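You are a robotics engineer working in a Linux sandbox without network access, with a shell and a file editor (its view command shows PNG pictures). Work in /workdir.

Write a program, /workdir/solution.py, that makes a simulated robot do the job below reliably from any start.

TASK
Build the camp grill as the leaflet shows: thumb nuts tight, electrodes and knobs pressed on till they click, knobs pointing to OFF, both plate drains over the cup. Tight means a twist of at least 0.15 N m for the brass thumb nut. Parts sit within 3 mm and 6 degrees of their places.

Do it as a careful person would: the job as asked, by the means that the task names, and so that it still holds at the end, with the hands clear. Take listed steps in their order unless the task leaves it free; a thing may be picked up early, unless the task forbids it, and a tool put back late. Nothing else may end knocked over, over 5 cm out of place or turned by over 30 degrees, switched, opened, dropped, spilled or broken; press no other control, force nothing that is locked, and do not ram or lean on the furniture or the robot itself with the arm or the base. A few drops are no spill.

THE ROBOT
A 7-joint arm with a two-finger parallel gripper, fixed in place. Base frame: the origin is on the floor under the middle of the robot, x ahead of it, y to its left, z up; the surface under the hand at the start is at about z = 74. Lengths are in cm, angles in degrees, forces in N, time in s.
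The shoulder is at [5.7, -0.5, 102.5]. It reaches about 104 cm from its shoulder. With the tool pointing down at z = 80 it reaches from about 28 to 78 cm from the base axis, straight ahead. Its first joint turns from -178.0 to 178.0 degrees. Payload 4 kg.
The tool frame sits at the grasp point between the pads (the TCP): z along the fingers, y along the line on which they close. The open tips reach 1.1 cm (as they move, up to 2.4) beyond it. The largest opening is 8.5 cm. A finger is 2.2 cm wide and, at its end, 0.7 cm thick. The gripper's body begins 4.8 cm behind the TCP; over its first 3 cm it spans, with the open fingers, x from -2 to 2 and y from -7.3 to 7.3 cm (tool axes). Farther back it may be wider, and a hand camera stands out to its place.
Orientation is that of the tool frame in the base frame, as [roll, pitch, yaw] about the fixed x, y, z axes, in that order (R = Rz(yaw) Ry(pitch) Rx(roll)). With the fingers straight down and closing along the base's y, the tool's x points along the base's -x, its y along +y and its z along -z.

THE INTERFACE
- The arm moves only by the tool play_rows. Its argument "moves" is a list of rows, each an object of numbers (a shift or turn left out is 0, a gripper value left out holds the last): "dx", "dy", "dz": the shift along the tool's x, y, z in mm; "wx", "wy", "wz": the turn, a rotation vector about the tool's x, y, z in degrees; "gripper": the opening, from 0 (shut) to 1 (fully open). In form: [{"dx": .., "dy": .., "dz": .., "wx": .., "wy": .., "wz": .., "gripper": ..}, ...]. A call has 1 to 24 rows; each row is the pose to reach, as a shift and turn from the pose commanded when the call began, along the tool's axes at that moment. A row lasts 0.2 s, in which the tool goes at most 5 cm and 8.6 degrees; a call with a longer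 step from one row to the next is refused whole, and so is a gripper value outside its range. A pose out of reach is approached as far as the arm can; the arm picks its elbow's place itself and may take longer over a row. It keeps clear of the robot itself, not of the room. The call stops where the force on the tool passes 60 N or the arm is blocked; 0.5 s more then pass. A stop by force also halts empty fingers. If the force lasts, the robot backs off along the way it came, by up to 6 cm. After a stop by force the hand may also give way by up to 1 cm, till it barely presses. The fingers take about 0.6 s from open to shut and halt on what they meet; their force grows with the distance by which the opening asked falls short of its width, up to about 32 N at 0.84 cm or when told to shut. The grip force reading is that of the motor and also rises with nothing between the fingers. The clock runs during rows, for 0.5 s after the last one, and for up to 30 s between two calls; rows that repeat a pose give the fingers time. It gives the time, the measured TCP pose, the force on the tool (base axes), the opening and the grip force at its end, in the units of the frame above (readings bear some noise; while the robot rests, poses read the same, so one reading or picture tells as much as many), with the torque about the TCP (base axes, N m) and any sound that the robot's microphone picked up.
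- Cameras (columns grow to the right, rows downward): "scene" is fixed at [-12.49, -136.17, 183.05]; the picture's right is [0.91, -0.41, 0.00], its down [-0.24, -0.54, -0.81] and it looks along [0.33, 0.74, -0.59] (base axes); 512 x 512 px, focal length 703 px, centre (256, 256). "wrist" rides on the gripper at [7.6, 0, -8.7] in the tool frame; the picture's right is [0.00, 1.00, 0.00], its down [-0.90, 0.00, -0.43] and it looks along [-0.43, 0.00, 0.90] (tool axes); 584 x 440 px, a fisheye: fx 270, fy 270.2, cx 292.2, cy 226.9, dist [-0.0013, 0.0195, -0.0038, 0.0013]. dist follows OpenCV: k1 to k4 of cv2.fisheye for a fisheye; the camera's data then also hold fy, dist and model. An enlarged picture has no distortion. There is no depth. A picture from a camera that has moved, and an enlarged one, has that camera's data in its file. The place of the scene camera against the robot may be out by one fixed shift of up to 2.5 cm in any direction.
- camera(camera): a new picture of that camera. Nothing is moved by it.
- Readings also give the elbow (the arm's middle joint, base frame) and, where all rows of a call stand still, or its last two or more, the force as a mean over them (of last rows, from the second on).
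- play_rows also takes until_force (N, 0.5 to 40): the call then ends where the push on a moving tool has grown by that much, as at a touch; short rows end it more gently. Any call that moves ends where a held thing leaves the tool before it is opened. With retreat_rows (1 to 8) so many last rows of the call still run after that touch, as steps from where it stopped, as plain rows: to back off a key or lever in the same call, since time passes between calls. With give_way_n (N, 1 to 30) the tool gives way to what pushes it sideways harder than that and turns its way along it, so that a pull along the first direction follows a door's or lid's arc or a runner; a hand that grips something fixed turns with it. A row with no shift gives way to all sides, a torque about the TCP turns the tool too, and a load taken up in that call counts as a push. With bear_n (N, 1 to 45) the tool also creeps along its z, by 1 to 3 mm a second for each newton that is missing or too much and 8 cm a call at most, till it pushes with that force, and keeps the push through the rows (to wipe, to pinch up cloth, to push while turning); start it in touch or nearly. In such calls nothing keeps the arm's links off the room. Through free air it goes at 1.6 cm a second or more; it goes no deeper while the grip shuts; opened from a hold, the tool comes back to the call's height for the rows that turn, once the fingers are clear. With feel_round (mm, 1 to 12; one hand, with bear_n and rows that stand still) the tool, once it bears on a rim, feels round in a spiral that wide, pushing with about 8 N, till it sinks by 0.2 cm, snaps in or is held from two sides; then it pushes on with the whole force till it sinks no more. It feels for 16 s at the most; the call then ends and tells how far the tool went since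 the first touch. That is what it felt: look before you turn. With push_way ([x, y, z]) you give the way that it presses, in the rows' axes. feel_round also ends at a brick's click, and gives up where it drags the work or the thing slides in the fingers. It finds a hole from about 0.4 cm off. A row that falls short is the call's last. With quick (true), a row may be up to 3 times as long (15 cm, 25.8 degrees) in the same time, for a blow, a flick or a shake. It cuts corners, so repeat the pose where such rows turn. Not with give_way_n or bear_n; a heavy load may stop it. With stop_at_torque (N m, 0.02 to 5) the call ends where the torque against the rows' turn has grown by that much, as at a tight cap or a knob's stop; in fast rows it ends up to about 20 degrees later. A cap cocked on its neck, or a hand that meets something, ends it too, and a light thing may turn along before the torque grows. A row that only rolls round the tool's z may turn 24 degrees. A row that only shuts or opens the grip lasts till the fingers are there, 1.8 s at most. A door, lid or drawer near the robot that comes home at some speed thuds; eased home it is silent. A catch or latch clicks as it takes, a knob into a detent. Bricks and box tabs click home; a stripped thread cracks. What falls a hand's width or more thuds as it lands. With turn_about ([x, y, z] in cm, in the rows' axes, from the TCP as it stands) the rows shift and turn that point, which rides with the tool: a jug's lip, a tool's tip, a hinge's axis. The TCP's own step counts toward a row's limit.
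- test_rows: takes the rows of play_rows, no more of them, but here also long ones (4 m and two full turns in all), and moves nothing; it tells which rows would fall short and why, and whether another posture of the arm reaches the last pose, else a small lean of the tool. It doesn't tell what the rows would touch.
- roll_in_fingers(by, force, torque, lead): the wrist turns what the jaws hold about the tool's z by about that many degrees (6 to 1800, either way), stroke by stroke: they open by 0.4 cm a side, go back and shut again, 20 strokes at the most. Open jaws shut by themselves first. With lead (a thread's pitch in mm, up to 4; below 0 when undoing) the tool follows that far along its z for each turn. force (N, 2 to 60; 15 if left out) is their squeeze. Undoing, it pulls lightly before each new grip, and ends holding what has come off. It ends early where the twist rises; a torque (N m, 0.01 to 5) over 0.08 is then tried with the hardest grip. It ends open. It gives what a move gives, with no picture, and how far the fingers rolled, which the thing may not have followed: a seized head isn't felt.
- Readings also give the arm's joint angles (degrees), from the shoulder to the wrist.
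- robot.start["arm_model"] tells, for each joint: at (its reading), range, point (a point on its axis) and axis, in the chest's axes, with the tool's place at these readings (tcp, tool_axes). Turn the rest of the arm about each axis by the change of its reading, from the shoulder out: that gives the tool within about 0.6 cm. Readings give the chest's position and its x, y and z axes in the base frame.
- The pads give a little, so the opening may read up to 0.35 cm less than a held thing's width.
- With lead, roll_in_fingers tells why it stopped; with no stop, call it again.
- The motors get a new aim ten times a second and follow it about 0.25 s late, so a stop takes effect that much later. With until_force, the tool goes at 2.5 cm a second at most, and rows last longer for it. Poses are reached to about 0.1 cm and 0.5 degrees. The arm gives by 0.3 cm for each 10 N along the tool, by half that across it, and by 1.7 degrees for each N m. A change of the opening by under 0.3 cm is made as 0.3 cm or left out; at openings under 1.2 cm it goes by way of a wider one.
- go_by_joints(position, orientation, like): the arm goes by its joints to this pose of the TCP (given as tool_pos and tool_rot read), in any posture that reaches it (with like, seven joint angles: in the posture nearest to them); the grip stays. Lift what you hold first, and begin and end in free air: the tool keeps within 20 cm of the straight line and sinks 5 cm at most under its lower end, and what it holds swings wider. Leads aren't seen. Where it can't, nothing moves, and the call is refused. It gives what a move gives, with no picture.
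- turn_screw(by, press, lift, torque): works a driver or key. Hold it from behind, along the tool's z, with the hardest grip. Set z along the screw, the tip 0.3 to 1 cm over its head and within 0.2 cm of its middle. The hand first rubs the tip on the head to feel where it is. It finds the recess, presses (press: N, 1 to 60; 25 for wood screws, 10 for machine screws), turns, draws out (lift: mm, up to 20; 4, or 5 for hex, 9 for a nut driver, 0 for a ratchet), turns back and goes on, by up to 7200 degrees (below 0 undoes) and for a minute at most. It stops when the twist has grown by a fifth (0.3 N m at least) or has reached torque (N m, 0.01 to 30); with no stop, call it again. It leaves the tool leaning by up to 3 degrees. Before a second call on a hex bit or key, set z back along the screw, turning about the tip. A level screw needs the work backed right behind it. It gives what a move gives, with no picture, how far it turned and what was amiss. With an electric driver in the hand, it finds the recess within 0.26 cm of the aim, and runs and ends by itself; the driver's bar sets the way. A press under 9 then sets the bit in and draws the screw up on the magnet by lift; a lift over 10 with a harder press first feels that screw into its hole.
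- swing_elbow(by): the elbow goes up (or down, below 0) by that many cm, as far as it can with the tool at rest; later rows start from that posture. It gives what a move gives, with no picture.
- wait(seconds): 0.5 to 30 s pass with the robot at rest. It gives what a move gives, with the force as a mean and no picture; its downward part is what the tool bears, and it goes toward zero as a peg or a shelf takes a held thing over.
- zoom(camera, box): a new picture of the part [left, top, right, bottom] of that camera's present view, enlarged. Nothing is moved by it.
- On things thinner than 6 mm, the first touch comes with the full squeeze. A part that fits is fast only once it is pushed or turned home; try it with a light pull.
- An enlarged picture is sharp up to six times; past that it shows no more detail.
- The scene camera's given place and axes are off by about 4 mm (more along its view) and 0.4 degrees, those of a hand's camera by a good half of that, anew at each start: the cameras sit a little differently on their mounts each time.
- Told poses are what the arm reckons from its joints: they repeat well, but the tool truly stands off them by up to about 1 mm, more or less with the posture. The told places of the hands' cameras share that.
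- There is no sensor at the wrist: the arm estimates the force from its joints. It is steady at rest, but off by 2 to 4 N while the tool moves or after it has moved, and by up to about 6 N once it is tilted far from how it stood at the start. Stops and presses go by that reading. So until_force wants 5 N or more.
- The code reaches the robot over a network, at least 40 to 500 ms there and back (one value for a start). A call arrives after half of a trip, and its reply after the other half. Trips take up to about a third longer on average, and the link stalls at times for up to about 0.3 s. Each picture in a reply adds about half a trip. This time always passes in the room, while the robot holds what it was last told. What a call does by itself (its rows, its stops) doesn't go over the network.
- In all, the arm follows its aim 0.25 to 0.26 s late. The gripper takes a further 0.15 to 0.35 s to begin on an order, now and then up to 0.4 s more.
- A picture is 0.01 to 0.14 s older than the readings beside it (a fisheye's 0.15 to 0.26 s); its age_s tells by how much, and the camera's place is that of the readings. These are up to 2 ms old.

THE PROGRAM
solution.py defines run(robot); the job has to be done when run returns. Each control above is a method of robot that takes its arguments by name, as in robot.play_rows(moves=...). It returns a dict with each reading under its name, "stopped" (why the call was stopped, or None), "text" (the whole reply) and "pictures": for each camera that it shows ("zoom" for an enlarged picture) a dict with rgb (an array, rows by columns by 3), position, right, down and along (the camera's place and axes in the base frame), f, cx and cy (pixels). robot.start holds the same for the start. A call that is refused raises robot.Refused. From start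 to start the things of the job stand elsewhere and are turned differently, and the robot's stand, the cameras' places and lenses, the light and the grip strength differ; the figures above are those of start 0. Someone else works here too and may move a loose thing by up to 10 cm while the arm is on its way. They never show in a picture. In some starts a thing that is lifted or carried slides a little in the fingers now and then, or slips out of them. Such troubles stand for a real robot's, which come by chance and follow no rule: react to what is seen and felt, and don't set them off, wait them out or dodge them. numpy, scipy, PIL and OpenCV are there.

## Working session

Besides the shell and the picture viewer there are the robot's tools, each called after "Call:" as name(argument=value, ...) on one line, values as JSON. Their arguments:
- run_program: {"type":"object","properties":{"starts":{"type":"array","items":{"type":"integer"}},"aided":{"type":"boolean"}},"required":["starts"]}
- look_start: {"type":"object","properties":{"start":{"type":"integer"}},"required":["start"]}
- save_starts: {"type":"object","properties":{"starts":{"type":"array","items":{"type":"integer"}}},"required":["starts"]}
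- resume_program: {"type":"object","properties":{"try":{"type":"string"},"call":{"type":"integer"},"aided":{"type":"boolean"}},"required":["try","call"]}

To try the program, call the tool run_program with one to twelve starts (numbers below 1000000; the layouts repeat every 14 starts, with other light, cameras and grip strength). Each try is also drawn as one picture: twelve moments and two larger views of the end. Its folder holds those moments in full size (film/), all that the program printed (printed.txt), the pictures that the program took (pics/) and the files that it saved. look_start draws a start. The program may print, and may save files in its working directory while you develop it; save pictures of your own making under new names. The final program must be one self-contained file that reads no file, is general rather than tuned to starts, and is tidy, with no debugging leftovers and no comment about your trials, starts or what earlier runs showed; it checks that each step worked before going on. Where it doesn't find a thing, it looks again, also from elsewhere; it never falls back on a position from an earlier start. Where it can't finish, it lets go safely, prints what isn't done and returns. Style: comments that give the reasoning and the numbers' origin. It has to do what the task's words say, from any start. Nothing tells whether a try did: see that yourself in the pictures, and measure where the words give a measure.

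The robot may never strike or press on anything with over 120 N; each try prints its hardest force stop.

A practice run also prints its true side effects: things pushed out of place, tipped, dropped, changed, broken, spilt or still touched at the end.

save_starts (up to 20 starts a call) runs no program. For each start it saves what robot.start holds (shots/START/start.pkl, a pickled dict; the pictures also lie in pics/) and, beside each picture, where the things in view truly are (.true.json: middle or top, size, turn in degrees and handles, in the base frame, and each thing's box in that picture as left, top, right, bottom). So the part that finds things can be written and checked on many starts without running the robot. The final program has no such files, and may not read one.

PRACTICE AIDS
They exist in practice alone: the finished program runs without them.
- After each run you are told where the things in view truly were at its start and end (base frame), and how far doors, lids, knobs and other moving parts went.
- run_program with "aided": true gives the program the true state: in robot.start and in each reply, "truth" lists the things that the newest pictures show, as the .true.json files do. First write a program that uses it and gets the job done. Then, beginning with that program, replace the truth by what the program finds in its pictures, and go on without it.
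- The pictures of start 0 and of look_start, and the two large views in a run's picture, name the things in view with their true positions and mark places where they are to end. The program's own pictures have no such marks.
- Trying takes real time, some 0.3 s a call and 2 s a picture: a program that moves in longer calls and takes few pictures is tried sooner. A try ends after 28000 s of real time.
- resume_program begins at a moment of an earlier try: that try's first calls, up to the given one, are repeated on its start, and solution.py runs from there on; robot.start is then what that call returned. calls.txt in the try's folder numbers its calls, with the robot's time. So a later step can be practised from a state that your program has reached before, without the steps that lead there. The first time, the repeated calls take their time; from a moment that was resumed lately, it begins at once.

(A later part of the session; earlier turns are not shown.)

```bash
cd /workdir && cat src/g_job.py src/z_run.py
```

```text
# ---------------------------------------------------------------- getting about, and looking

def calibrate(shape, T, pictures):
    """Finds the wrist camera's error on its mount, along with the pose of a shape seen with the hand turned several ways."""
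    freedom = np.diag([0.3, 0.3, 0.3, 0, 0, 1])[[0, 1, 2, 5]]
    spread = np.r_[np.ones(4), [0.15] * 3, [0.2] * 3]  # the mount is off by some 2.5 mm and 0.25 degrees in all
    mount, so_far = np.eye(4), np.zeros(10)
    for width in (6, 4, 2.5, 1.6, 1.3, 1.3):
        pivot = apply(T, shape.middle)
        found = [Edges(shape, T, picture, 0.5, 1500) for picture in pictures]
        jacobians = [np.c_[e.motion(pivot) @ freedom.T, -e.motion(e.picture.eye) @ in_axes(e.picture.pose, np.eye(6)).T] for e in found]
        step = settle(found, jacobians, spread, 0 * spread, so_far, (width, width, 0.8 * width, 0.8 * width))
        so_far += step
        T, mount = moved(T, step[:4] @ freedom, pivot), mount @ moved(np.eye(4), step[4:], np.zeros(3))
        for picture in pictures:
            picture.mount = mount
    return T, mount


def around(points, margin):
    """The corners of an upright box round these points."""
    points = np.reshape(points, (-1, 3))
    return np.array(list(itertools.product(*zip(points.min(0) - margin, points.max(0) + margin))))


TABLE = 74.0  # the table's height as told, used until it is measured
WHOLE_TABLE = (-40, -100), (120, 110)
# What a part may be mistaken for from afar: itself with its ends swapped, or a burner on the table for one in its cradle.
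DOUBLES = {'electrode': [turned(np.eye(4), rot(EY, 180), 0.9 * EZ)], 'knob': [flat_pose(0, 0, 0, 180)],
           'burner': [pose(rot(EX, 4 * s), 0.58 * s * EZ) for s in (-1, 1)]}


class Scout:
    """Moves the hand about the table, with or without a load, and keeps the picture of the world up to date."""

    def __init__(self, robot):
        self.arm = Arm(robot)
        self.model = self.arm.model
        self.world = None
        self.held = self.in_hand = None  # the part in the fingers, and its pose in the tool's frame

    def load(self):
        return np.zeros((0, 3)) if self.held is None else apply(self.in_hand, thing_cloud(self.held.kind))

    def hover(self, T, opening, least=HOVER):
        """The pose over T at which the hand and its load are 1.5 cm clear of all that is below."""
        points = np.r_[WRIST_CLOUD, finger_cloud(round(opening, 1)), self.load()]
        return shifted(T, EZ * max(least, min(14, 1.6 - self.world.relief(self.held).above(apply(T, points), 1.6))))

    def in_reach(self, T):
        """T itself, or else the nearest pose at its height that the arm can take."""
        outward = towards(heading(T[:3, 3] - self.model.column))
        poses = [shifted(T, by * outward) for by in sorted(range(-12, 7), key=abs)]
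        return next((other for other in poses if self.model.ease(other) > 0), T)

    def travel(self, T, opening=None):
        path = route(self.model, self.world.relief(self.held), self.arm.pose, self.in_reach(T), max(self.arm.width, opening or 0), self.load())
        self.arm.follow(path, 1.0 if self.held is None else 0.7, opening)
        self.arm.raise_elbow()

    def rise(self, least):
        """Straight up till the hand is clear, as far as the arm reaches."""
        poses = [between(self.arm.pose, self.hover(self.arm.pose, self.arm.width, least), t) for t in np.linspace(1, 0, 15)]
        self.arm.go(next((T for T in poses if self.model.ease(T) > -5), poses[-1]), 0.4, strict=False)

    def swing(self, polar):
        """A move by the joints, high over all that stands on the table; a wide one is split, as it has to stay near a straight line."""
        here = self.model.polar(self.arm.pose)
        for v in np.linspace(here, polar, int(abs(polar[0] - here[0]) / 70) + 2)[1:]:
            for further in (0, 7, 14):  # with the elbow further ahead there is more room round the robot's own stand
                try:
                    self.arm.reset(self.model.from_polar(v + (0, further, 0, 0, 0, 0)))
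                    break
                except self.arm.robot.Refused:
                    log('refused', v, further)

    def stand_by(self):
        """To a high pose with the elbow well ahead; with the elbow over the shoulder, rows of poses can wind the first joint to its stop."""
        self.swing([self.model.polar(self.arm.pose)[0], 48, TABLE + 30, 0, 0, 0])

    def locate(self, thing, T, pictures, freedom, pivot=None):
        """Fits a thing to fresh pictures, minding that the hand and the things near it hide some of it."""
        if self.held:
            self.held.pose = self.arm.pose @ self.in_hand
        others = [(other.shape, other.pose, 0.03) for other in self.world.things
                  if other is not thing and np.linalg.norm((other.middle - T[:3, 3])[:2]) < 15 + other.shape.radius]
        for picture in pictures:
            picture.blockers[1:] = others
        return fit(thing.shape, T, pictures, freedom, pivot)

    def locate_widening(self, thing, T, pictures, freedoms, pivot=None):
        """Tries the wider of two freedoms only where the narrow one fits poorly; in a good fit half or more of the edges show."""
        narrow = self.locate(thing, T, pictures, freedoms[0], pivot)
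        wide = self.locate(thing, T, pictures, freedoms[1], pivot) if narrow[1] < 0.45 else narrow
        return wide if wide[1] > narrow[1] + 0.06 else narrow

    def pictures_of(self, thing):
        """A close picture from where the hand is. A guard is edge on from there, so a second one is taken from its side."""
        pictures = [self.arm.look(around(thing.corners, 0.8))]
        if 'guard' in thing.kind:
            side = thing.pose[:3, 1] * np.sign(thing.pose[:2, 1] @ (self.model.column - thing.middle)[:2])
            self.travel(self.hover(shifted(self.arm.pose, 7 * side * [1, 1, 0]), self.arm.width, 0))
            pictures.append(self.arm.look(around(thing.corners, 0.8)))
        return pictures

    def sweep(self, middle):
        """Eight pictures in a fan round this bearing, by turns of the near and of the far half of the table."""
        pictures = []
        for i, bearing in enumerate(np.linspace(-63, 63, 8) * (1 if self.model.polar(self.arm.pose)[0] < middle else -1)):
            self.swing([middle + bearing, *((38, TABLE + 33, 0, 0), (52, TABLE + 33, 0, -25))[i % 2], 0])
            pictures.append(self.arm.look())
        return pictures

    def survey(self):
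        """Finds the box, calibrates the camera on it, and lists the kit."""
        arm, start = self.arm, self.arm.robot.start
        pictures = [Picture(data) for data in start['pictures'].values()]
        first = Overview(pictures, *WHOLE_TABLE, TABLE, wood_colour(pictures[:1])).candidates('box', 1)
        here = self.model.polar(arm.pose)
        middle = heading(first[0][1][:3, 3] - self.model.column) if first else here[0]
        self.swing([here[0], 42, TABLE + 36, 0, 0, 70 * np.sign(start['joint angles'][6])])
        pictures = []
        for bearing in (middle, middle + 27, middle - 27):
            pictures += self.sweep(bearing)
            wood = wood_colour(pictures)
            score, box = (recognise(Overview(pictures, *WHOLE_TABLE, TABLE, wood), 'box', 1) or [(0, None)])[0]
            if score > LIKELY['box']:
                break
        else:
            raise Trouble('the fire box is not to be seen')
        box.pose = fit(box.shape, box.pose, best_views(pictures, box, 4), np.diag([0.4, 0.4, 0.8, 0, 0, 1])[[0, 1, 2, 5]])[0]
        self.calibrate(box)
        for picture in pictures:
            picture.mount = arm.mount
        overview = Overview(pictures, *WHOLE_TABLE, box.pose[2, 3], wood)
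        self.world = World(box, wood, overview)
        self.world.take_stock(overview)
        self.stand_by()

    def calibrate(self, box):
        arm, middle, pictures = self.arm, apply(box.pose, (0, 0, 5)), []
        bearing = heading(middle - self.model.column)
        for turn, lean in ((-120, 0), (0, -25), (120, 0), (0, 0)):
            R = rot(EZ, bearing) @ rot(EY, lean) @ hand_down(turn)
            eye = middle - (36 if lean else 33) * R @ rot(EY, -12) @ EZ  # 12 degrees off the tool's axis is the middle of the free view
            self.swing(self.model.polar(pose(R, eye - R @ arm.camera[:3, 3])))
            pictures.append(arm.look(box.corners))
        box.pose = fit(box.shape, box.pose, pictures, on_table(0.3, 1))[0]
        box.pose, arm.mount = calibrate(box.shape, box.pose, pictures)
        # The pads stand about 1 mm off the told pose, and it is they that have to meet the parts.
        arm.grip(3.0)
        pads = pads_shape(arm.width)
        picture = arm.look(apply(arm.pose, pads.corners))
        picture.blockers = []
        T, shown = fit(pads, arm.pose, [picture], np.diag([0.2, 0.2, 0.2, 0, 0, 0])[:3], keep=lambda p: (p[:, 0] > 0.6) | (abs(p[:, 1]) < 1.75))
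        if shown > 0.3:
            arm.offset, arm.aim = inv(arm.told) @ T, T
        log('mount', arm.mount[:3, 3], rotvec(arm.mount), 'pads', arm.offset[:3, 3], shown, 'box', box.pose[:3, 3], heading(box.pose[:3, 0]))

    def look_round(self, point):
        """Takes stock afresh within about 15 cm of a point, where things may have been moved or dropped."""
        world, pictures = self.world, []
        bearing, reach = self.model.polar(pose(hand_down(0), point))[:2]
        for side in (-1, 0, 1):
            radius = np.clip(reach - 8, 38, 60)
            T = self.model.from_polar([bearing + side * np.degrees(11 / radius), radius, world.level + 21, 0,
                                       -np.clip(1.2 * (reach - radius), 0, 40), 0])
            self.travel(self.hover(T, FULL_OPENING, 0), FULL_OPENING)
            pictures.append(self.arm.look(circle(*point[:2], world.level, 17)))
        guards = world.loose(GUARDS)
        unsure = [thing for thing in world.loose(set(KIT) - {'leaflet', *GUARDS})
                  if np.linalg.norm((thing.middle - point)[:2]) < 13 and thing.middle[2] < world.level + 2.2]
        unsure += guards if any(map(world.doubt, guards)) else []
        world.things = [thing for thing in world.things if thing not in unsure]
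        world.take_stock(Overview(pictures, point - 22, point + 22, world.level, world.wood))
        # What is not seen again still has to be kept clear of, till two close looks have shown that it is gone.
        for thing in unsure:
            if world.lacks(thing.kind) and world.doubt(thing) < 2 and \
                    all(np.linalg.norm(thing.middle - other.middle) > 2 for other in world.all(thing.kind)):
                world.things.append(thing)

    def muster(self, kind):
        """Searches the whole table, from two more sets of places, while a part of this kind is missing."""
        world = self.world
        for aside in (9, -9):
            if world.lacks(kind):
                self.travel(self.model.from_polar([self.model.polar(self.arm.pose)[0], 46, TABLE + 33, 0, 0, 0]), FULL_OPENING)
                pictures = self.sweep(heading(world.box.middle - self.model.column) + aside)
                self.stand_by()
                world.take_stock(Overview(pictures, *WHOLE_TABLE, world.level, world.wood))
        if world.lacks(kind):
            raise Trouble(f'a {kind} is not to be found')

    def inspect(self, thing):
        """Looks closely at a thing where it is thought to rest, and corrects its pose."""
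        world, pictures = self.world, self.pictures_of(thing)
        freedom, starts = thing.freedom(0.35, 10 if thing.shape.radius < 3 else 2), [thing.pose]
        if thing.middle[2] < world.level + 1.8:
            doubles = [thing.pose @ T for T in DOUBLES.get(thing.kind, ())]
            starts += [T for T in doubles if 0.5 < apply(T, thing.shape.middle)[2] - world.level < 1.8]
        elif thing.kind in PEGS:
            freedom = np.r_[freedom, [(0, 0, 0.2, 0, 0, 0)]]
        T, shown = max((self.locate(thing, T, pictures, freedom) for T in starts), key=lambda x: x[1])
        log('inspect', thing.kind, (T - thing.pose)[:3, 3], rotvec(T @ inv(thing.pose)), shown)
        # A thing that has been found again in the same place is there, however faint its edges.
        if shown < (0.22 if world.doubt(thing) else 0.35):
            world.misses.append(thing.middle)
            raise Trouble(f'the {thing.kind} is not where it was')
        thing.pose = T
        # Wood on wood hardly shows from afar; but a burner that lies high tells where its cradle is, but for which of two notches.
        if thing.kind == 'burner' and 1.2 < thing.middle[2] - world.level < 1.8 and not world.all('cradle'):
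            cradle = Thing('cradle', flat_pose(*T[:2, 3], world.level, heading(T[:3, 0])))
            fits = [self.locate(cradle, cradle.pose @ flat_pose(x, -1.66, 0), pictures, on_table(0.15, 0.5)) for x in (-2.5, 2.5)]
            log('cradle', [(T[:2, 3], shown) for T, shown in fits])
            cradle.pose = max(fits, key=lambda x: x[1])[0]
            world.things.append(cradle)

    def sight(self, base, place, picture):
        """Measures the box or the block round a place on it, with the arm as it stands now; returns the place."""
        local = inv(base.pose) @ place
        spreads = (0.15, 0.15, 0.05, 0, 0, 0.15 if base.kind == 'box' else 1.5), (0.7, 0.7, 0.05, 0, 0, 2.5)
        T, shown = self.locate_widening(base, base.pose, [picture], [np.diag(x)[[0, 1, 2, 5]] for x in spreads], place[:3, 3])
        log('sight', (T @ local - place)[:3, 3], rotvec(inv(base.pose) @ T)[2], shown)
        if shown < 0.22:
            self.world.misses.append(base.middle)
            raise Trouble(f'the {base.kind} is not where it was')
        return T @ local


# ---------------------------------------------------------------- the job

# For each part: how far over its place it first meets the box, and the most by which it may stand proud once it is in.
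# Nuts rest on their thread, and electrodes and knobs on their catch; each limit lies half way to the lowest wrong landing.
SEATING = {'burner': (1.6, 0.35), 'nut': (1.2, 0.95), 'electrode': (1.3, 0.6), 'tent': (0.6, 0.3), 'knob': (1.4, 0.85), 'cup': (2.1, 0.6),
           'flat plate': (0.8, 0.4), 'ribbed plate': (0.8, 0.4), 'back guard': (2.0, 0.4), 'side guard': (2.0, 0.4)}
# The fits have about 1 mm of play a side, so aims 1.2 mm apart cannot all miss.
NUDGES = [(0, 0)] * 2 + [tuple(r * towards(a)[:2]) for r, turns in ((0.12, (90, 270, 0, 180)), (0.22, range(45, 405, 45))) for a in turns]
PEGS = ('nut', 'electrode', 'knob')
PITCH = 0.08  # of the studs' M5 thread
TRIES = 7
# How far a part may be turned in the fingers about the tool's axes (degrees): the pads fix two of the turns of most.
TWIST = {'burner': (1, 3, 0.7), 'nut': (1, 3, 6), 'flat plate': (4, 2, 0.5), 'ribbed plate': (4, 2, 0.5),
         'back guard': (0.4, 0.7, 0.4), 'side guard': (0.4, 0.7, 0.4)}


class Job(Scout):
    def __init__(self, robot):
        super().__init__(robot)
< truncated lines 251-273 >
...th, 2):
            raise Trouble(f'the fingers missed the {thing.kind}')
        arm.holding, self.held, self.in_hand, self.sag = arm.width, thing, shifted(inv(grasp.pose), missed_by), 0.0

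    def take(self, thing, goal):
        """Picks a thing up for the first move toward its goal."""
        seen_from = None
        for _ in range(3):
            moves = plan(self.world, self.model, thing, goal)[1]
            if not moves:
                raise Trouble(f'the hand cannot get at the {thing.kind}')
            self.move, thing.pose = moves[0], moves[0].start
            T = thing.pose @ self.move.grasp.pose
            if seen_from is not None and near(T, seen_from, 2, 20):
                break
            log('take', thing.kind, [GRASPS[thing.kind].index(m.grasp) for m in moves], self.model.polar(T), '->', self.model.polar(self.move.end @ self.move.grasp.pose))
            self.travel(self.hover(T, FULL_OPENING), FULL_OPENING)
            seen_from = T
            self.inspect(thing)
        self.close_on(thing, self.move.grasp)

    def lift(self):
        """Lifts the held part clear; returns False if it does not give to a light pull."""
        heavy = 'plate' in self.held.kind  # a plate weighs 5 N
        start = self.arm.aim
        if self.arm.touch(shifted(start, 1.5 * EZ), 14 if heavy else 8, 0.4) > 0.6:
            self.arm.touch(start)
            return False
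        self.rise(1.5)
        if heavy:
            self.weigh_up(self.arm.look(self.held_points()))
            self.rise(0)
        return True

    # ---- bringing

    def held_points(self):
        return apply(self.arm.pose @ self.in_hand, self.held.shape.corners)

    def weigh_up(self, picture, deeper=0.015):
        """Measures how the held part sits in the fingers: it may have slid along the pads, or turned between them."""
        thing, arm = self.held, self.arm
        pinch = np.array([0, 0, tip(arm.holding) - 0.8])
        if 'plate' in thing.kind:
            # A plate sags till its wall, 1.55 cm of which is in the grip, has wedged the pads apart.
            sag = np.degrees(max(0, arm.width - arm.holding) / 1.45)
            side = np.sign(apply(self.in_hand, thing.shape.middle)[1])
            self.in_hand, self.sag = turned(self.in_hand, rot(EX, side * (sag - self.sag)), pinch), sag
        # One picture tells depth only by size, to about 1 mm; the height at which the part was taken is better known.
        twist, lean = np.array(TWIST.get(thing.kind, (1, 3, 0.7))), np.hypot(*(self.move.start @ self.move.grasp.pose)[:2, 2])
        spreads = [0.2, 0.04, deeper + 0.1 * lean, *twist], [0.6, 0.08, 0.4, *3 * twist]
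        T, shown = self.locate_widening(thing, arm.pose @ self.in_hand, [picture], [in_axes(arm.pose, np.diag(x)) for x in spreads],
                                        apply(arm.pose, pinch))
        log('in hand', apply(inv(arm.pose) @ T @ inv(self.in_hand), pinch) - pinch, rotvec(inv(arm.pose) @ T @ inv(self.in_hand)), shown, self.sag)
        if shown > 0.25:
            self.in_hand = inv(arm.pose) @ T

    def tool_for(self, place, above=0.0):
        return shifted(place @ inv(self.in_hand), above * EZ)

    def let_go(self, aside=np.zeros(3)):
        arm, thing = self.arm, self.held
        thing.pose, self.held = arm.pose @ self.in_hand, None
        arm.grip(arm.width + self.move.grasp.gap - self.move.grasp.width)
        if aside.any():
            arm.go(shifted(arm.pose, aside), 0.2)
        self.rise(4)

    def seat(self, place, base):
        """Lowers the held part into its place; where it lands on a rim, it measures again and tries a little to one side."""
        arm, kind = self.arm, self.held.kind
        entry, proud = SEATING[kind]
        for attempt, nudge in enumerate(NUDGES):
            arm.touch(self.tool_for(place, entry + 0.8), 8)
            picture = arm.look(around(np.r_[self.held_points(), apply(place, self.held.shape.corners)], 1.5))
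            self.weigh_up(picture, 0.1 if attempt else 0.015)
            aim = self.sight(base, place, picture) @ flat_pose(*nudge, 0)
            arm.go(self.tool_for(aim, entry + 0.5), 0.2)
            log('aim', nudge, (arm.pose - self.tool_for(aim))[:3, 3], rotvec(arm.pose @ inv(self.tool_for(aim))))
            arm.clicked = False
            height = arm.touch(self.tool_for(aim, -0.5), 5, 0.25) - 0.5
            log('landed', height, (arm.pose - self.tool_for(aim))[:2, 3], brief(arm))
            # A small part is held right over its hole, so it stands the push with which the hand feels round for that.
            if kind in PEGS and proud < height < entry + 0.35:
                arm.play([arm.aim] * 2, bear_n=9, feel_round=3, push_way=(-arm.aim[2, :3]).tolist())
                log('felt', (arm.pose - self.tool_for(aim))[:3, 3], brief(arm), arm.reply['text'].splitlines()[-1])
                height = (arm.pose - self.tool_for(aim))[2, 3]
                aim = shifted(aim, (arm.pose - self.tool_for(aim))[:3, 3] * (1, 1, 0))
            if height < proud and (height > -0.35 or base.kind == 'block'):
                return aim
            arm.go(shifted(arm.aim, (entry + 0.5 - height) * EZ), 0.2)
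        raise Trouble(f'the {kind} does not go into its place')

    def press_home(self):
        """Presses ever harder till the catch is heard; push fits take up to 30 N."""
        arm = self.arm
        for force in (10, 15, 21, 30):
            if not arm.clicked:
                start = arm.aim
                if not arm.push(shifted(start, -1.6 * EZ), force, 0.12):
                    arm.go(start, 0.1)
                log('press', force, brief(arm))
        return arm.clicked

    def screw_on(self):
        """Runs the nut down in half turns till it is tight."""
        arm, nut = self.arm, self.held
        nut.pose, self.held = arm.pose @ self.in_hand, None
        centred = pose(hand_down(heading(arm.pose[:3, 0])), nut.pose[:3, 3] + (tip(2.1) + 0.95) * EZ)
        rolled = total = 0.0

        def roll(by, lead=0.0, **options):
            # Faster than 11 degrees a row, the last joint lags and the elbow swings out to make up for it.
            nonlocal rolled
            turns = np.linspace(0, by, int(abs(by) / 11) + 2)[1:]
            rows = [arm.aim @ flat_pose(0, 0, lead * turn / 360, turn) for turn in turns]
            goal = centred @ flat_pose(0, 0, PITCH * total / 360, rolled + by)
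            stopped = arm.play(rows + [goal] * 2 * (lead == 0), **options)['stopped']
            rolled += by + wrap(heading((inv(goal) @ arm.pose)[:3, 0]))
            return stopped

        def resists():
            # The twist reading is too rough for 0.15 N m. But the lobes wedge the pads apart only from 0.25 N m on,
            # even in a weak grip, and that shows plainly in the opening.
            widths = [arm.width]
            while len(widths) < 4 or (len(widths) < 9 and np.ptp(widths[-4:]) > 0.04):
                roll(8, PITCH)
                widths.append(arm.width)
                log('probe', brief(arm))
                if widths[-1] > min(widths) + 0.1:
                    return True
            return False

        while total < 3600:  # the thread has six turns
            arm.grip(3.2)
            roll(-60 * round((rolled + 75) / 60))  # back by whole lobes
            arm.grip(0)
            before = rolled
            stopped = roll(180, PITCH, stop_at_torque=0.25)
            log('stroke', total + rolled - before, brief(arm), arm.reply['joint angles'][2], (arm.pose - centred)[:3, 3])
            if (stopped or total > 1700) and resists():
                log('tight', total + rolled - before)
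                arm.grip(3.2)
                self.rise(4)
                return True
            total += rolled - before
            nut.pose[2, 3] = arm.pose[2, 3] - tip(2.1) - 0.95
        raise Trouble('the nut does not get tight')

    def bring(self):
        """Carries the held part to the end of its move and sets it down there, still holding it."""
        arm, (_, _, place, base) = self.arm, self.move
        self.travel(self.hover(self.tool_for(place), arm.width, 4))
        if base is None:
            arm.touch(self.tool_for(place, 1.2))
            self.weigh_up(arm.look(around(self.held_points(), 0.8)))
            arm.go(self.tool_for(place, 1.0), 0.2)
            arm.touch(self.tool_for(place, -0.15), 5, 0.25)
        else:
            self.move = self.move._replace(end=self.seat(place, base))

    def sits(self, thing):
        """Checks by eye that a part that was let go has stayed in its place."""
        self.travel(self.hover(self.arm.pose, FULL_OPENING, 0), FULL_OPENING)
        pictures = self.pictures_of(thing)
        goal = self.sight(self.world.box, self.move.end, pictures[0])
        spread = np.diag([0.2, 0.2, 0.25, 3, 3, 2])
        thing.pose, shown = self.locate_widening(thing, goal, pictures, [spread, 3 * spread])
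        log('check', thing.kind, (inv(goal) @ thing.pose)[:3, 3], rotvec(inv(goal) @ thing.pose), shown)
        if shown < 0.22:
            self.world.misses.append(thing.middle)
            raise Trouble(f'the {thing.kind} has not stayed in its place')
        return near(goal, thing.pose, 0.33, 5)

    def fit_part(self, thing, goal):
        """Brings a part into the grill, in as many moves as that takes, and fastens it."""
        for _ in range(6):
            self.take(thing, goal)
            # A part that is on its stud, socket or stem from an earlier try may be fast there already.
            fast = not self.lift()
            if not fast:
                self.bring()
            elif thing.kind not in PEGS or np.linalg.norm((thing.pose - goal)[:3, 3]) > 1.2:
                self.let_go()
                raise Trouble(f'the {thing.kind} is stuck')
            elif thing.kind == 'knob':  # it has left OFF, and its stem with it
                self.arm.go(self.tool_for(self.move.end), 0.1)
            place, base = self.move[2:]
            if base is self.world.box and thing.kind == 'nut':
                done = self.screw_on()
            else:
                done = fast or base is self.world.box and (thing.kind not in PEGS or self.press_home())
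                self.let_go()
            thing.pose = shifted(place, (base.pose[2, 3] + BLOCK_TOP - place[2, 3]) * EZ) if base and base.kind == 'block' else place
            if done and (thing.kind in ('nut', 'electrode') or self.sits(thing)):
                thing.placed = True
                return
        raise Trouble(f'the {thing.kind} will not stay in its place')

    # ---- the guards' rack

    def slide(self, rack, move):
        """Drags the rack over the table by a cheek, with the guards that stand in it."""
        self.move, rack.pose = move, move.start
        riders = [(guard, inv(rack.pose) @ guard.pose) for guard in self.world.loose(GUARDS)]
        self.travel(self.hover(rack.pose @ move.grasp.pose, FULL_OPENING), FULL_OPENING)
        self.inspect(rack)
        self.way_back = self.way_back or Move(move.grasp, None, rack.pose, None)
        back = -0.8 * rack.pose[:3, 1]  # the fingers come down short of the guard, which leans
        self.close_on(rack, move.grasp, back)
        short = self.arm.touch(self.tool_for(move.end, 0.15), 15)
        log('slid', short, brief(self.arm))
        self.let_go(back)
        rack.pose[2, 3] = self.world.level
        for guard, T in riders:
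            guard.pose = rack.pose @ T
        if short > 1.5:
            raise Trouble('the rack met something on its way')

    def return_rack(self):
        rack, (grasp, _, home, _) = self.world.all('rack')[0], self.way_back
        self.slide(rack, Move(grasp, min((rack.pose @ T for T in HALF_TURNS), key=lambda T: angle(T[:3, 0], home[:3, 0])), home, None))

    # ---- the steps, and what to do when one goes wrong

    def free_hand(self):
        """Returns a held part to where it was taken from, or else lowers it onto what is below; then backs off."""
        arm = self.arm
        if arm.holding:
            try:
                self.move = self.move._replace(end=self.move.start, base=None)
                self.lift()
                self.bring()
            except Trouble:
                if arm.holding:
                    arm.touch(shifted(arm.pose, (self.world.level - self.held_points()[:, 2].min()) * EZ))
        if arm.holding:
            self.let_go()
        if self.held:
            self.world.things.remove(self.held)
            self.held = None
        arm.grip(max(arm.width + 0.9, 2.2))
        self.rise(HOVER)
        if abs(arm.reply['joint angles'][2]) > 50:
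            self.rise(TABLE + 30 - arm.pose[2, 3])
            self.stand_by()

    def persist(self, action, *arguments):
        """Carries out an action; after a mishap it frees the hand, looks at the spot again and starts afresh."""
        for tries_left in reversed(range(TRIES)):
            self.target = None
            try:
                return action(*arguments)
            except (Trouble, self.arm.robot.Refused) as trouble:
                log('TROUBLE', trouble, brief(self.arm))
                if not tries_left:
                    raise
                spot = self.arm.pose[:3, 3] if self.held and not self.arm.holding else None
                self.free_hand()
                if spot is not None or self.target:
                    self.look_round(self.target.middle if spot is None else spot)

    def fill_one(self, places):
        """Fits a part to one of these places, and strikes that off."""
        world, kinds = self.world, dict(places)
        for kind in kinds:
            self.muster(kind)
        pairs = pair_up(world, self.model, places)
        # A guard can only be drawn out straight up, so a rack beyond that reach is slid nearer.
        if pairs[-1][0] >= 99 and places[0][0] in GUARDS and world.all('rack'):
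            self.target = rack = world.all('rack')[0]
            self.slide(rack, nearer_place(world, self.model, rack, world.loose(GUARDS)))
            pairs = pair_up(world, self.model, places)
        # Taking the easiest part first makes room for its neighbour; but only the first plate has both side walls free.
        _, self.target, i = pairs[-1] if 'flat plate' in kinds and pairs[-1][0] < 99 else pairs[0]
        self.fit_part(self.target, world.box.pose @ places[i][1])
        del places[i]


def run(robot):
    job, open_places = Job(robot), {step: list(places) for step, places in STEPS.items()}
    try:
        job.survey()
        for places in open_places.values():
            while places:
                job.persist(job.fill_one, places)
        if job.way_back:
            job.persist(job.return_rack)
        job.rise(12)
        print('The grill is built.')
    except (Trouble, robot.Refused) as trouble:
        print(f'Stopped, as {trouble}. Not done:', '; '.join(step for step, places in open_places.items() if places) or 'rack put back')
        if job.world:
            job.free_hand()
```

```bash
cd /workdir && sed -n 248,276p src/g_job.py && cat src/c_arm.py src/e_world.py
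```

```text
class Job(Scout):
    def __init__(self, robot):
        super().__init__(robot)
        self.move = None  # the move under way
        self.target = None  # the part that it is for
        self.way_back = None  # the move that returns the rack to where it stood
        self.sag = 0.0

    # ---- taking

    def close_on(self, thing, grasp, aside=np.zeros(3)):
        """Comes down round a thing and grips it."""
        arm, T = self.arm, thing.pose @ grasp.pose
        self.travel(self.hover(shifted(T, aside), FULL_OPENING), grasp.gap)
        # A plate is too heavy for anything less than the whole height of its wall, so the pads go down till they touch.
        deeper = 0.4 if 'plate' in thing.kind else 0
        short = arm.touch(shifted(T, aside - deeper * EZ)) - deeper
        if aside.any() and short < 0.3:
            short = arm.touch(T)
        log('down', short, (arm.pose - T)[:3, 3])
        if short > 0.3:
            raise Trouble(f'the fingers met something on their way to the {thing.kind}')
        missed_by = (inv(arm.pose) @ T)[:3, 3] * (1, 0, 1)
        arm.grip(0)
        log('width', arm.width, arm.reply['gripper_force'])
        if abs(arm.width - grasp.width) > 0.2 + 0.1 * min(grasp.width, 2):
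            raise Trouble(f'the fingers missed the {thing.kind}')
        arm.holding, self.held, self.in_hand, self.sag = arm.width, thing, shifted(inv(grasp.pose), missed_by), 0.0



# ---------------------------------------------------------------- the arm

class Trouble(Exception):
    """A step did not work out; the caller may look again and retry."""


class Kinematics:
    """The arm as two links in an upright plane with the elbow up, used to plan only poses that it can take."""

    def __init__(self, start):
        model = start['arm_model']
        chest = pose(np.array(start['chest axes']).T, start['chest position'])
        points, axes = apply(chest, model['point']), unit(np.array(model['axis']) @ chest[:3, :3].T)
        self.limits = np.array(model['range'])
        self.column = points[0] * [1, 1, 0]
        self.shoulder = self.column + points[1, 2] * EZ
        self.upper, self.fore = abs((points[3] - points[1]) @ axes[2]), abs((points[5] - points[3]) @ axes[4])
        self.hand = abs((apply(chest, model['tcp']) - points[5]) @ axes[6])

    def polar(self, T):
        """A tool pose as bearing, radius and height about the first joint, lean (2) and the camera's heading.

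        Straight lines in these numbers go round the robot and never cross the last joint's end stop.
        """
        bearing = heading(T[:3, 3] - self.column)
        R = rot(EZ, -bearing) @ T[:3, :3]
        lean = align(-EZ, R[:, 2])
        radius = np.linalg.norm((T[:3, 3] - self.column)[:2])
        return np.array([bearing, radius, T[2, 3], *rotvec(lean)[:2], heading(lean.T @ R[:, 0])])

    def from_polar(self, v):
        lean = Rotation.from_rotvec([v[3], v[4], 0], degrees=True).as_matrix()
        return pose(rot(EZ, v[0]) @ lean @ hand_down(v[5]), self.column + v[1] * towards(v[0]) + v[2] * EZ)

    def joints(self, T):
        """The joint angles for a tool pose, or None where the wrist is out of the links' reach."""
        wrist = T[:3, 3] - self.hand * T[:3, 2] - self.shoulder
        span = np.linalg.norm(wrist)
        if not abs(self.upper - self.fore) < span < self.upper + self.fore:
            return None
        elbow = np.degrees(np.arccos((span ** 2 - self.upper ** 2 - self.fore ** 2) / (2 * self.upper * self.fore)))
        shoulder = angle(wrist, EZ) - np.degrees(np.arccos((span ** 2 + self.upper ** 2 - self.fore ** 2) / (2 * self.upper * span)))
        R = (rot(EZ, heading(wrist)) @ rot(EY, shoulder + elbow)).T @ T[:3, :3]
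        return np.array([heading(wrist), shoulder, 0, elbow, -heading(R[:, 2]), angle(R[:, 2], EZ), heading(R[2])])

    def ease(self, T):
        """How many degrees the tightest joint has left; the elbow should also stay bent by 15 degrees, and ahead of the shoulder."""
        joints = self.joints(T)
        if joints is None:
            return -99.0
        turn = self.polar(T)[5]
        joints[6] = turn + wrap(joints[6] - turn)
        # The arm may hold its elbow out sideways, which takes up some of the last joint's range.
        return min(np.min([joints - self.limits[:, 0], self.limits[:, 1] - joints] - 8 * np.eye(7)[6]),
                   joints[1], joints[3] - 15, 100 - abs(joints[4]), 176 - abs(turn))


class Arm:
    """Moves and pictures in terms of the pads' true pose, which is the told one times a fixed offset."""

    def __init__(self, robot):
        self.robot = robot
        self.model = Kinematics(robot.start)
        self.offset, self.mount = np.eye(4), np.eye(4)
        self.holding = 0.0  # the width of what is held
        self.clicked = False
        self.read(robot.start)
        self.lens = Picture(robot.start['pictures']['wrist'])
        self.camera = inv(self.told) @ self.lens.told

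    def read(self, reply, aim=None):
        self.reply = reply
        self.told = pose(Rotation.from_euler('xyz', reply['tool_rot'], degrees=True).as_matrix(), reply['tool_pos'])
        self.width = reply['grip_width']
        self.clicked |= any(line.startswith('heard') and ('snap' in line or 'click' in line) for line in reply['text'].splitlines())
        # Rows count from the pose last commanded, which differs from the one read while something pushes on the hand.
        self.aim = self.pose if aim is None else aim

    @property
    def pose(self):
        return self.told @ self.offset

    def play(self, poses, opening=None, **options):
        moves = []
        for T in poses:
            step = self.offset @ inv(self.aim) @ T @ inv(self.offset)
            moves.append(dict(zip(('dx', 'dy', 'dz', 'wx', 'wy', 'wz'), np.r_[10 * step[:3, 3], rotvec(step)].round(4).tolist())))
            if opening is not None:
                moves[-1]['gripper'] = float(np.clip(opening / FULL_OPENING, 0, 1))
        reply = self.robot.play_rows(moves=moves, **options)
        self.read(reply, None if reply['stopped'] or 'out of reach' in reply['text'] or 'bear_n' in options else poses[-1])
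        if self.holding and ('left the tool' in reply['text'] or self.width < 0.4 * self.holding):
            self.holding = 0.0
            raise Trouble('it slipped out of the fingers')
        return reply

    def follow(self, path, speed=1.0, opening=None, strict=True):
        """Goes through free air along finely spaced poses, gathering and losing speed over three rows."""
        # A row may be 5 cm and 8.6 degrees long; a tenth is kept in hand for the arm's own errors.
        rows = np.cumsum([0] + [max(np.linalg.norm((b - a)[:3, 3]) / 4.5, np.linalg.norm(rotvec(inv(a) @ b)) / 7.6) / speed + 1e-6
                                for a, b in zip(path, path[1:])])
        for part in np.array_split(np.arange(len(path) - 1), int(rows[-1] // 17) + 1):
            start, end = rows[part[0]], rows[part[-1] + 1]
            count = next(n for n in range(1, 99) if sum(min(1, (i + 1) / 3, (n - i) / 3) for i in range(n)) >= end - start)
            steps = np.cumsum([min(1, (i + 1) / 3, (count - i) / 3) for i in range(count)])
            places = np.interp(start + steps / steps[-1] * (end - start), rows, np.arange(len(path)))
            poses = [between(path[int(x)], path[min(int(x) + 1, len(path) - 1)], x % 1) for x in places]
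            reply = self.play(poses + poses[-1:] * int(end == rows[-1]), opening)
            if reply['stopped'] or (strict and 'out of reach' in reply['text']):
                raise Trouble(f"the arm was stopped on its way: {reply['stopped'] or 'out of reach'}")
        # The joints stick and slip by some 0.4 mm about the command, anew in each move, so only a share of a small error lasts.
        self.aim = between(self.aim, self.pose, 0.4 if near(self.aim, self.pose, 0.25, 1) else 1)

    def go(self, T, speed=1.0, strict=True):
        self.follow([between(self.aim, T, t) for t in np.linspace(0, 1, 25)], speed, strict=strict)

    def push(self, T, force, pace):
        """Goes straight on, by `pace` cm a row, till the push has grown by `force`."""
        start = self.aim
        count = int(np.clip(max(np.linalg.norm((T - start)[:3, 3]) / pace, np.linalg.norm(rotvec(inv(start) @ T)) / 6) + 1, 1, 23))
        stopped = self.play([between(start, T, (i + 1) / count) for i in range(count)], until_force=force)['stopped']
        if stopped:  # the command then lies on the line, as far along as the tool got
            way = (T - start)[:3, 3]
            self.aim = between(start, T, (self.pose - start)[:3, 3] @ way / (way @ way + 1e-4))
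        return stopped

    def touch(self, T, force=6.0, pace=0.45):
        """Goes straight on till something is in the way; returns by how many cm it fell short.

        The force reading wanders by 4 N, so a stop counts only if a second push gets no further.
        """
        way, short = unit((T - self.pose)[:3, 3]), np.inf
        while True:
            stopped = self.push(T, force, pace)
            before, short = short, float((T - self.pose)[:3, 3] @ way)
            if not stopped or short < 0.12 or before - short < 0.12:
                return short
            pace = min(pace, 0.2)

    def grip(self, opening):
        self.holding = 0.0
        self.play([self.aim], opening)

    def raise_elbow(self):
        """The arm lets its elbow drift sideways as the hand rolls; upright, it has the reach that was planned for."""
        if abs(self.reply['joint angles'][2]) > 25:
            self.read(self.robot.swing_elbow(by=30))

    def reset(self, T):
        """Goes to a pose by the joints, which brings the elbow back into the upright plane."""
        told = T @ inv(self.offset)
        self.read(self.robot.go_by_joints(position=told[:3, 3].tolist(), like=self.model.joints(told).tolist(),
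                                          orientation=Rotation.from_matrix(told[:3, :3]).as_euler('xyz', degrees=True).tolist()))

    def look(self, points=None):
        """A wrist picture, enlarged round these points if there are any."""
        if points is None:
            data = self.robot.camera(camera='wrist')['pictures']['wrist']
        else:
            self.lens.told, self.lens.mount = self.told @ self.camera, self.mount
            pixels, size = self.lens.pixel(points), np.array(self.lens.rgb.shape[1::-1])
            low, high = (np.clip(x, 0.12 * size, 0.88 * size) for x in (pixels.min(0), pixels.max(0)))
            half = np.maximum((high - low) / 2 + 6, size / 12)  # more than six times shows no more detail
            box = np.r_[np.maximum((low + high) / 2 - half, 0), np.minimum((low + high) / 2 + half, size)]
            data = self.robot.zoom(camera='wrist', box=box.tolist())['pictures']['zoom']
        picture = Picture(data, self.mount)
        picture.blockers = [(hand_shape(round(self.width, 1)), self.pose, 0.08)]
        return picture


# ---------------------------------------------------------------- what stands where, and what the hand may touch

def cloud(shape, spacing):
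    """Points all over a shape, from the lines between the corners of each solid."""
    points = []
    for solid in shape.solids:
        corners = solid.corners[::1 + len(solid.corners) // 40]
        shares = np.linspace(0, 1, int(2 * solid.radius / spacing) + 2)[:, None, None, None]
        points.append((corners[:, None] * shares + corners[None] * (1 - shares)).reshape(-1, 3))
    points = np.concatenate(points)
    cells, first = np.unique(np.floor(points / spacing), axis=0, return_index=True)
    return np.r_[points[first], shape.corners]


@functools.lru_cache(64)
def finger_cloud(opening):
    return cloud(Shape(hand_shape(opening).solids[1:], (), 5.0), 0.45)


@functools.lru_cache(16)
def thing_cloud(kind):
    return cloud(SHAPES[kind], 1.5)


WRIST_CLOUD = cloud(WRIST, 1.5)


class Relief:
    """The height of everything on the table, as maps in which the things are grown sideways by a few margins."""
    CELL, LOW, SIZE = 0.2, np.array([-60.0, -120.0]), (950, 1200)
    MARGINS = (0.8, 0.4, 0.0)

    def __init__(self, things, level):
        self.level = level
        heights = np.full(self.SIZE, level, np.float32)
        for thing in things:
            for solid in thing.shape.solids:
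                cells = (apply(thing.pose, solid.corners)[:, :2] - self.LOW) / self.CELL
                (i0, j0), (i1, j1) = np.clip([cells.min(0), cells.max(0) + 2], 0, self.SIZE).astype(int)
                normals = solid.planes[:, :3] @ thing.pose[:3, :3].T
                room = (normals @ thing.pose[:3, 3] - solid.planes[:, 3] + 0.03
                        - (self.LOW + self.CELL * np.mgrid[i0:i1, j0:j1].transpose(1, 2, 0)) @ normals[:, :2].T)
                slope = np.where(np.abs(normals[:, 2]) < 1e-4, 1e-4, normals[:, 2])
                top, bottom = (room / slope)[..., slope > 0].min(-1), (room / slope)[..., slope < 0].max(-1)
                heights[i0:i1, j0:j1] = np.maximum(heights[i0:i1, j0:j1], np.where(top > bottom, top, level))
        self.maps = {margin: cv2.dilate(heights, cv2.getStructuringElement(cv2.MORPH_ELLIPSE, (2 * round(margin / self.CELL) + 1,) * 2))
                     for margin in (*self.MARGINS, 1.6)}

    def above(self, points, margin):
        """How far the lowest of these points is above what lies under it."""
        i, j = np.clip(np.rint((points[:, :2] - self.LOW) / self.CELL), 0, np.subtract(self.SIZE, 1)).astype(int).T
        return float((points[:, 2] - self.maps[margin][i, j]).min())

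    def room(self, T, opening):
        """The margin that the fingers have round them at this pose, or None where the hand would touch."""
        wrist = apply(T, WRIST_CLOUD)
        # The low wooden stands, up to 2 cm high, may be missing from the maps.
        if wrist[:, 2].min() > self.level + 2 and self.above(wrist, 0.8) > 0.2:
            fingers = apply(T, finger_cloud(round(opening, 1)))
            return next((margin for margin in self.MARGINS if self.above(fingers, margin) > -0.02), None)


# What is on the table besides the box, the large things first: they are found most surely, and hide the others.
KIT = {'leaflet': 1, 'flat plate': 1, 'ribbed plate': 1, 'back guard': 1, 'side guard': 2, 'tent': 2, 'knob': 2, 'burner': 2, 'cup': 1,
       'block': 1, 'nut': 2, 'electrode': 2}
GUARDS = ('back guard', 'side guard')
# Under these scores, about a third of what the thing itself gets, a find is taken for clutter.
LIKELY = collections.defaultdict(lambda: 0.18, {'full rack': 0.06, 'side guard': 0.25, 'back guard': 0.25, 'knob': 0.1, 'cup': 0.08, 'nut': 0.12,
                                                'electrode': 0.06})


class World:
    def __init__(self, box, wood, overview):
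        self.box, self.level, self.wood = box, box.pose[2, 3], wood
        self.things = [box]
        self.misses = []  # places where a part was thought to be and was not
        self.table = overview.table()
        overview.keep_to(self.table)
        self.bare = overview.bare_places()

    def all(self, kind):
        return [thing for thing in self.things if thing.kind == kind]

    def loose(self, kinds):
        return [thing for thing in self.things if thing.kind in kinds and not thing.placed]

    def lacks(self, kind):
        return KIT[kind] - len(self.all(kind))

    def doubt(self, thing):
        return sum(np.linalg.norm(thing.middle - miss) < 1.5 for miss in self.misses)

    def relief(self, *without):
        return Relief([thing for thing in self.things if thing not in without], self.level)

    def take_stock(self, overview):
        """Adds to the list those of the missing things that an overview shows."""
        overview.keep_to(self.table)
        for thing in self.things:
            if thing.kind not in ('rack', 'cradle'):
                overview.remove(thing)
        for kind in filter(self.lacks, KIT):
            look = 'plate' if 'plate' in kind else 'full rack' if kind == 'back guard' and self.lacks('side guard') == 2 else kind
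            found = recognise(overview, look, (2 if look == 'plate' else self.lacks(kind)) + bool(self.misses))
            for score, thing in sorted(((score * 0.6 ** self.doubt(thing), thing) for score, thing in found), key=lambda x: -x[0]):
                log('found', thing.kind, thing.pose[:2, 3], heading(thing.pose[:3, 0]), score)
                if score > LIKELY[look] and self.lacks(kind if look == 'full rack' else thing.kind):
                    overview.remove(thing)
                    if look == 'full rack':
                        self.things = [t for t in self.things if t.kind != 'rack'] + [Thing(part, thing.pose @ T) for part, T in IN_RACK]
                    else:
                        self.things.append(thing)


def route(model, relief, start, goal, opening, load=None):
    """Finely spaced poses from start to goal: up, round the robot and down, as low and as direct as is clear.

    load holds the points of a carried thing in the tool frame.
    """
    a, b = model.polar(start), model.polar(goal)
    points = np.r_[WRIST_CLOUD, finger_cloud(round(opening, 1))[::6], np.zeros((0, 3)) if load is None else load]
    # Near its ends the way may be as tight as the ends themselves are.
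    ends = [(T, min(1.5, relief.above(apply(T, points), 1.6)) - 0.1) for T in (start, goal)]
    far = max(a[1], b[1])
    radii = [far] + [r for r in (far - 3, 64, 52, 42) if 40 < r < far]
    for rise, radius in sorted(itertools.product((0, 1.5, 3, 6, 10, 15, 22), radii), key=lambda x: x[0] + (far - x[1]) / 2):
        tops = [np.r_[v[0], min(v[1], radius), max(a[2], b[2]) + rise, v[3:]] for v in (a, b)]
        for top in tops:
            top[3:5] *= 1 if radius > min(60, far - 1) else 0.4
        stops = [a, *tops, b]
        path = [start] + [model.from_polar(u + (v - u) * t) for u, v in zip(stops, stops[1:])
                          for t in np.linspace(0, 1, int(np.abs((v - u) / [2, 1.5, 1.5, 3, 3, 6]).max()) + 2)[1:]]
        least = min(0, model.ease(start), model.ease(goal)) - 1
        if all(model.ease(T) > least and relief.above(apply(T, points), 1.6) >
               min([1.5] + [gap for end, gap in ends if np.linalg.norm((T - end)[:2, 3]) < 1]) for T in path):
            return path
    raise Trouble('there is no clear way')
```

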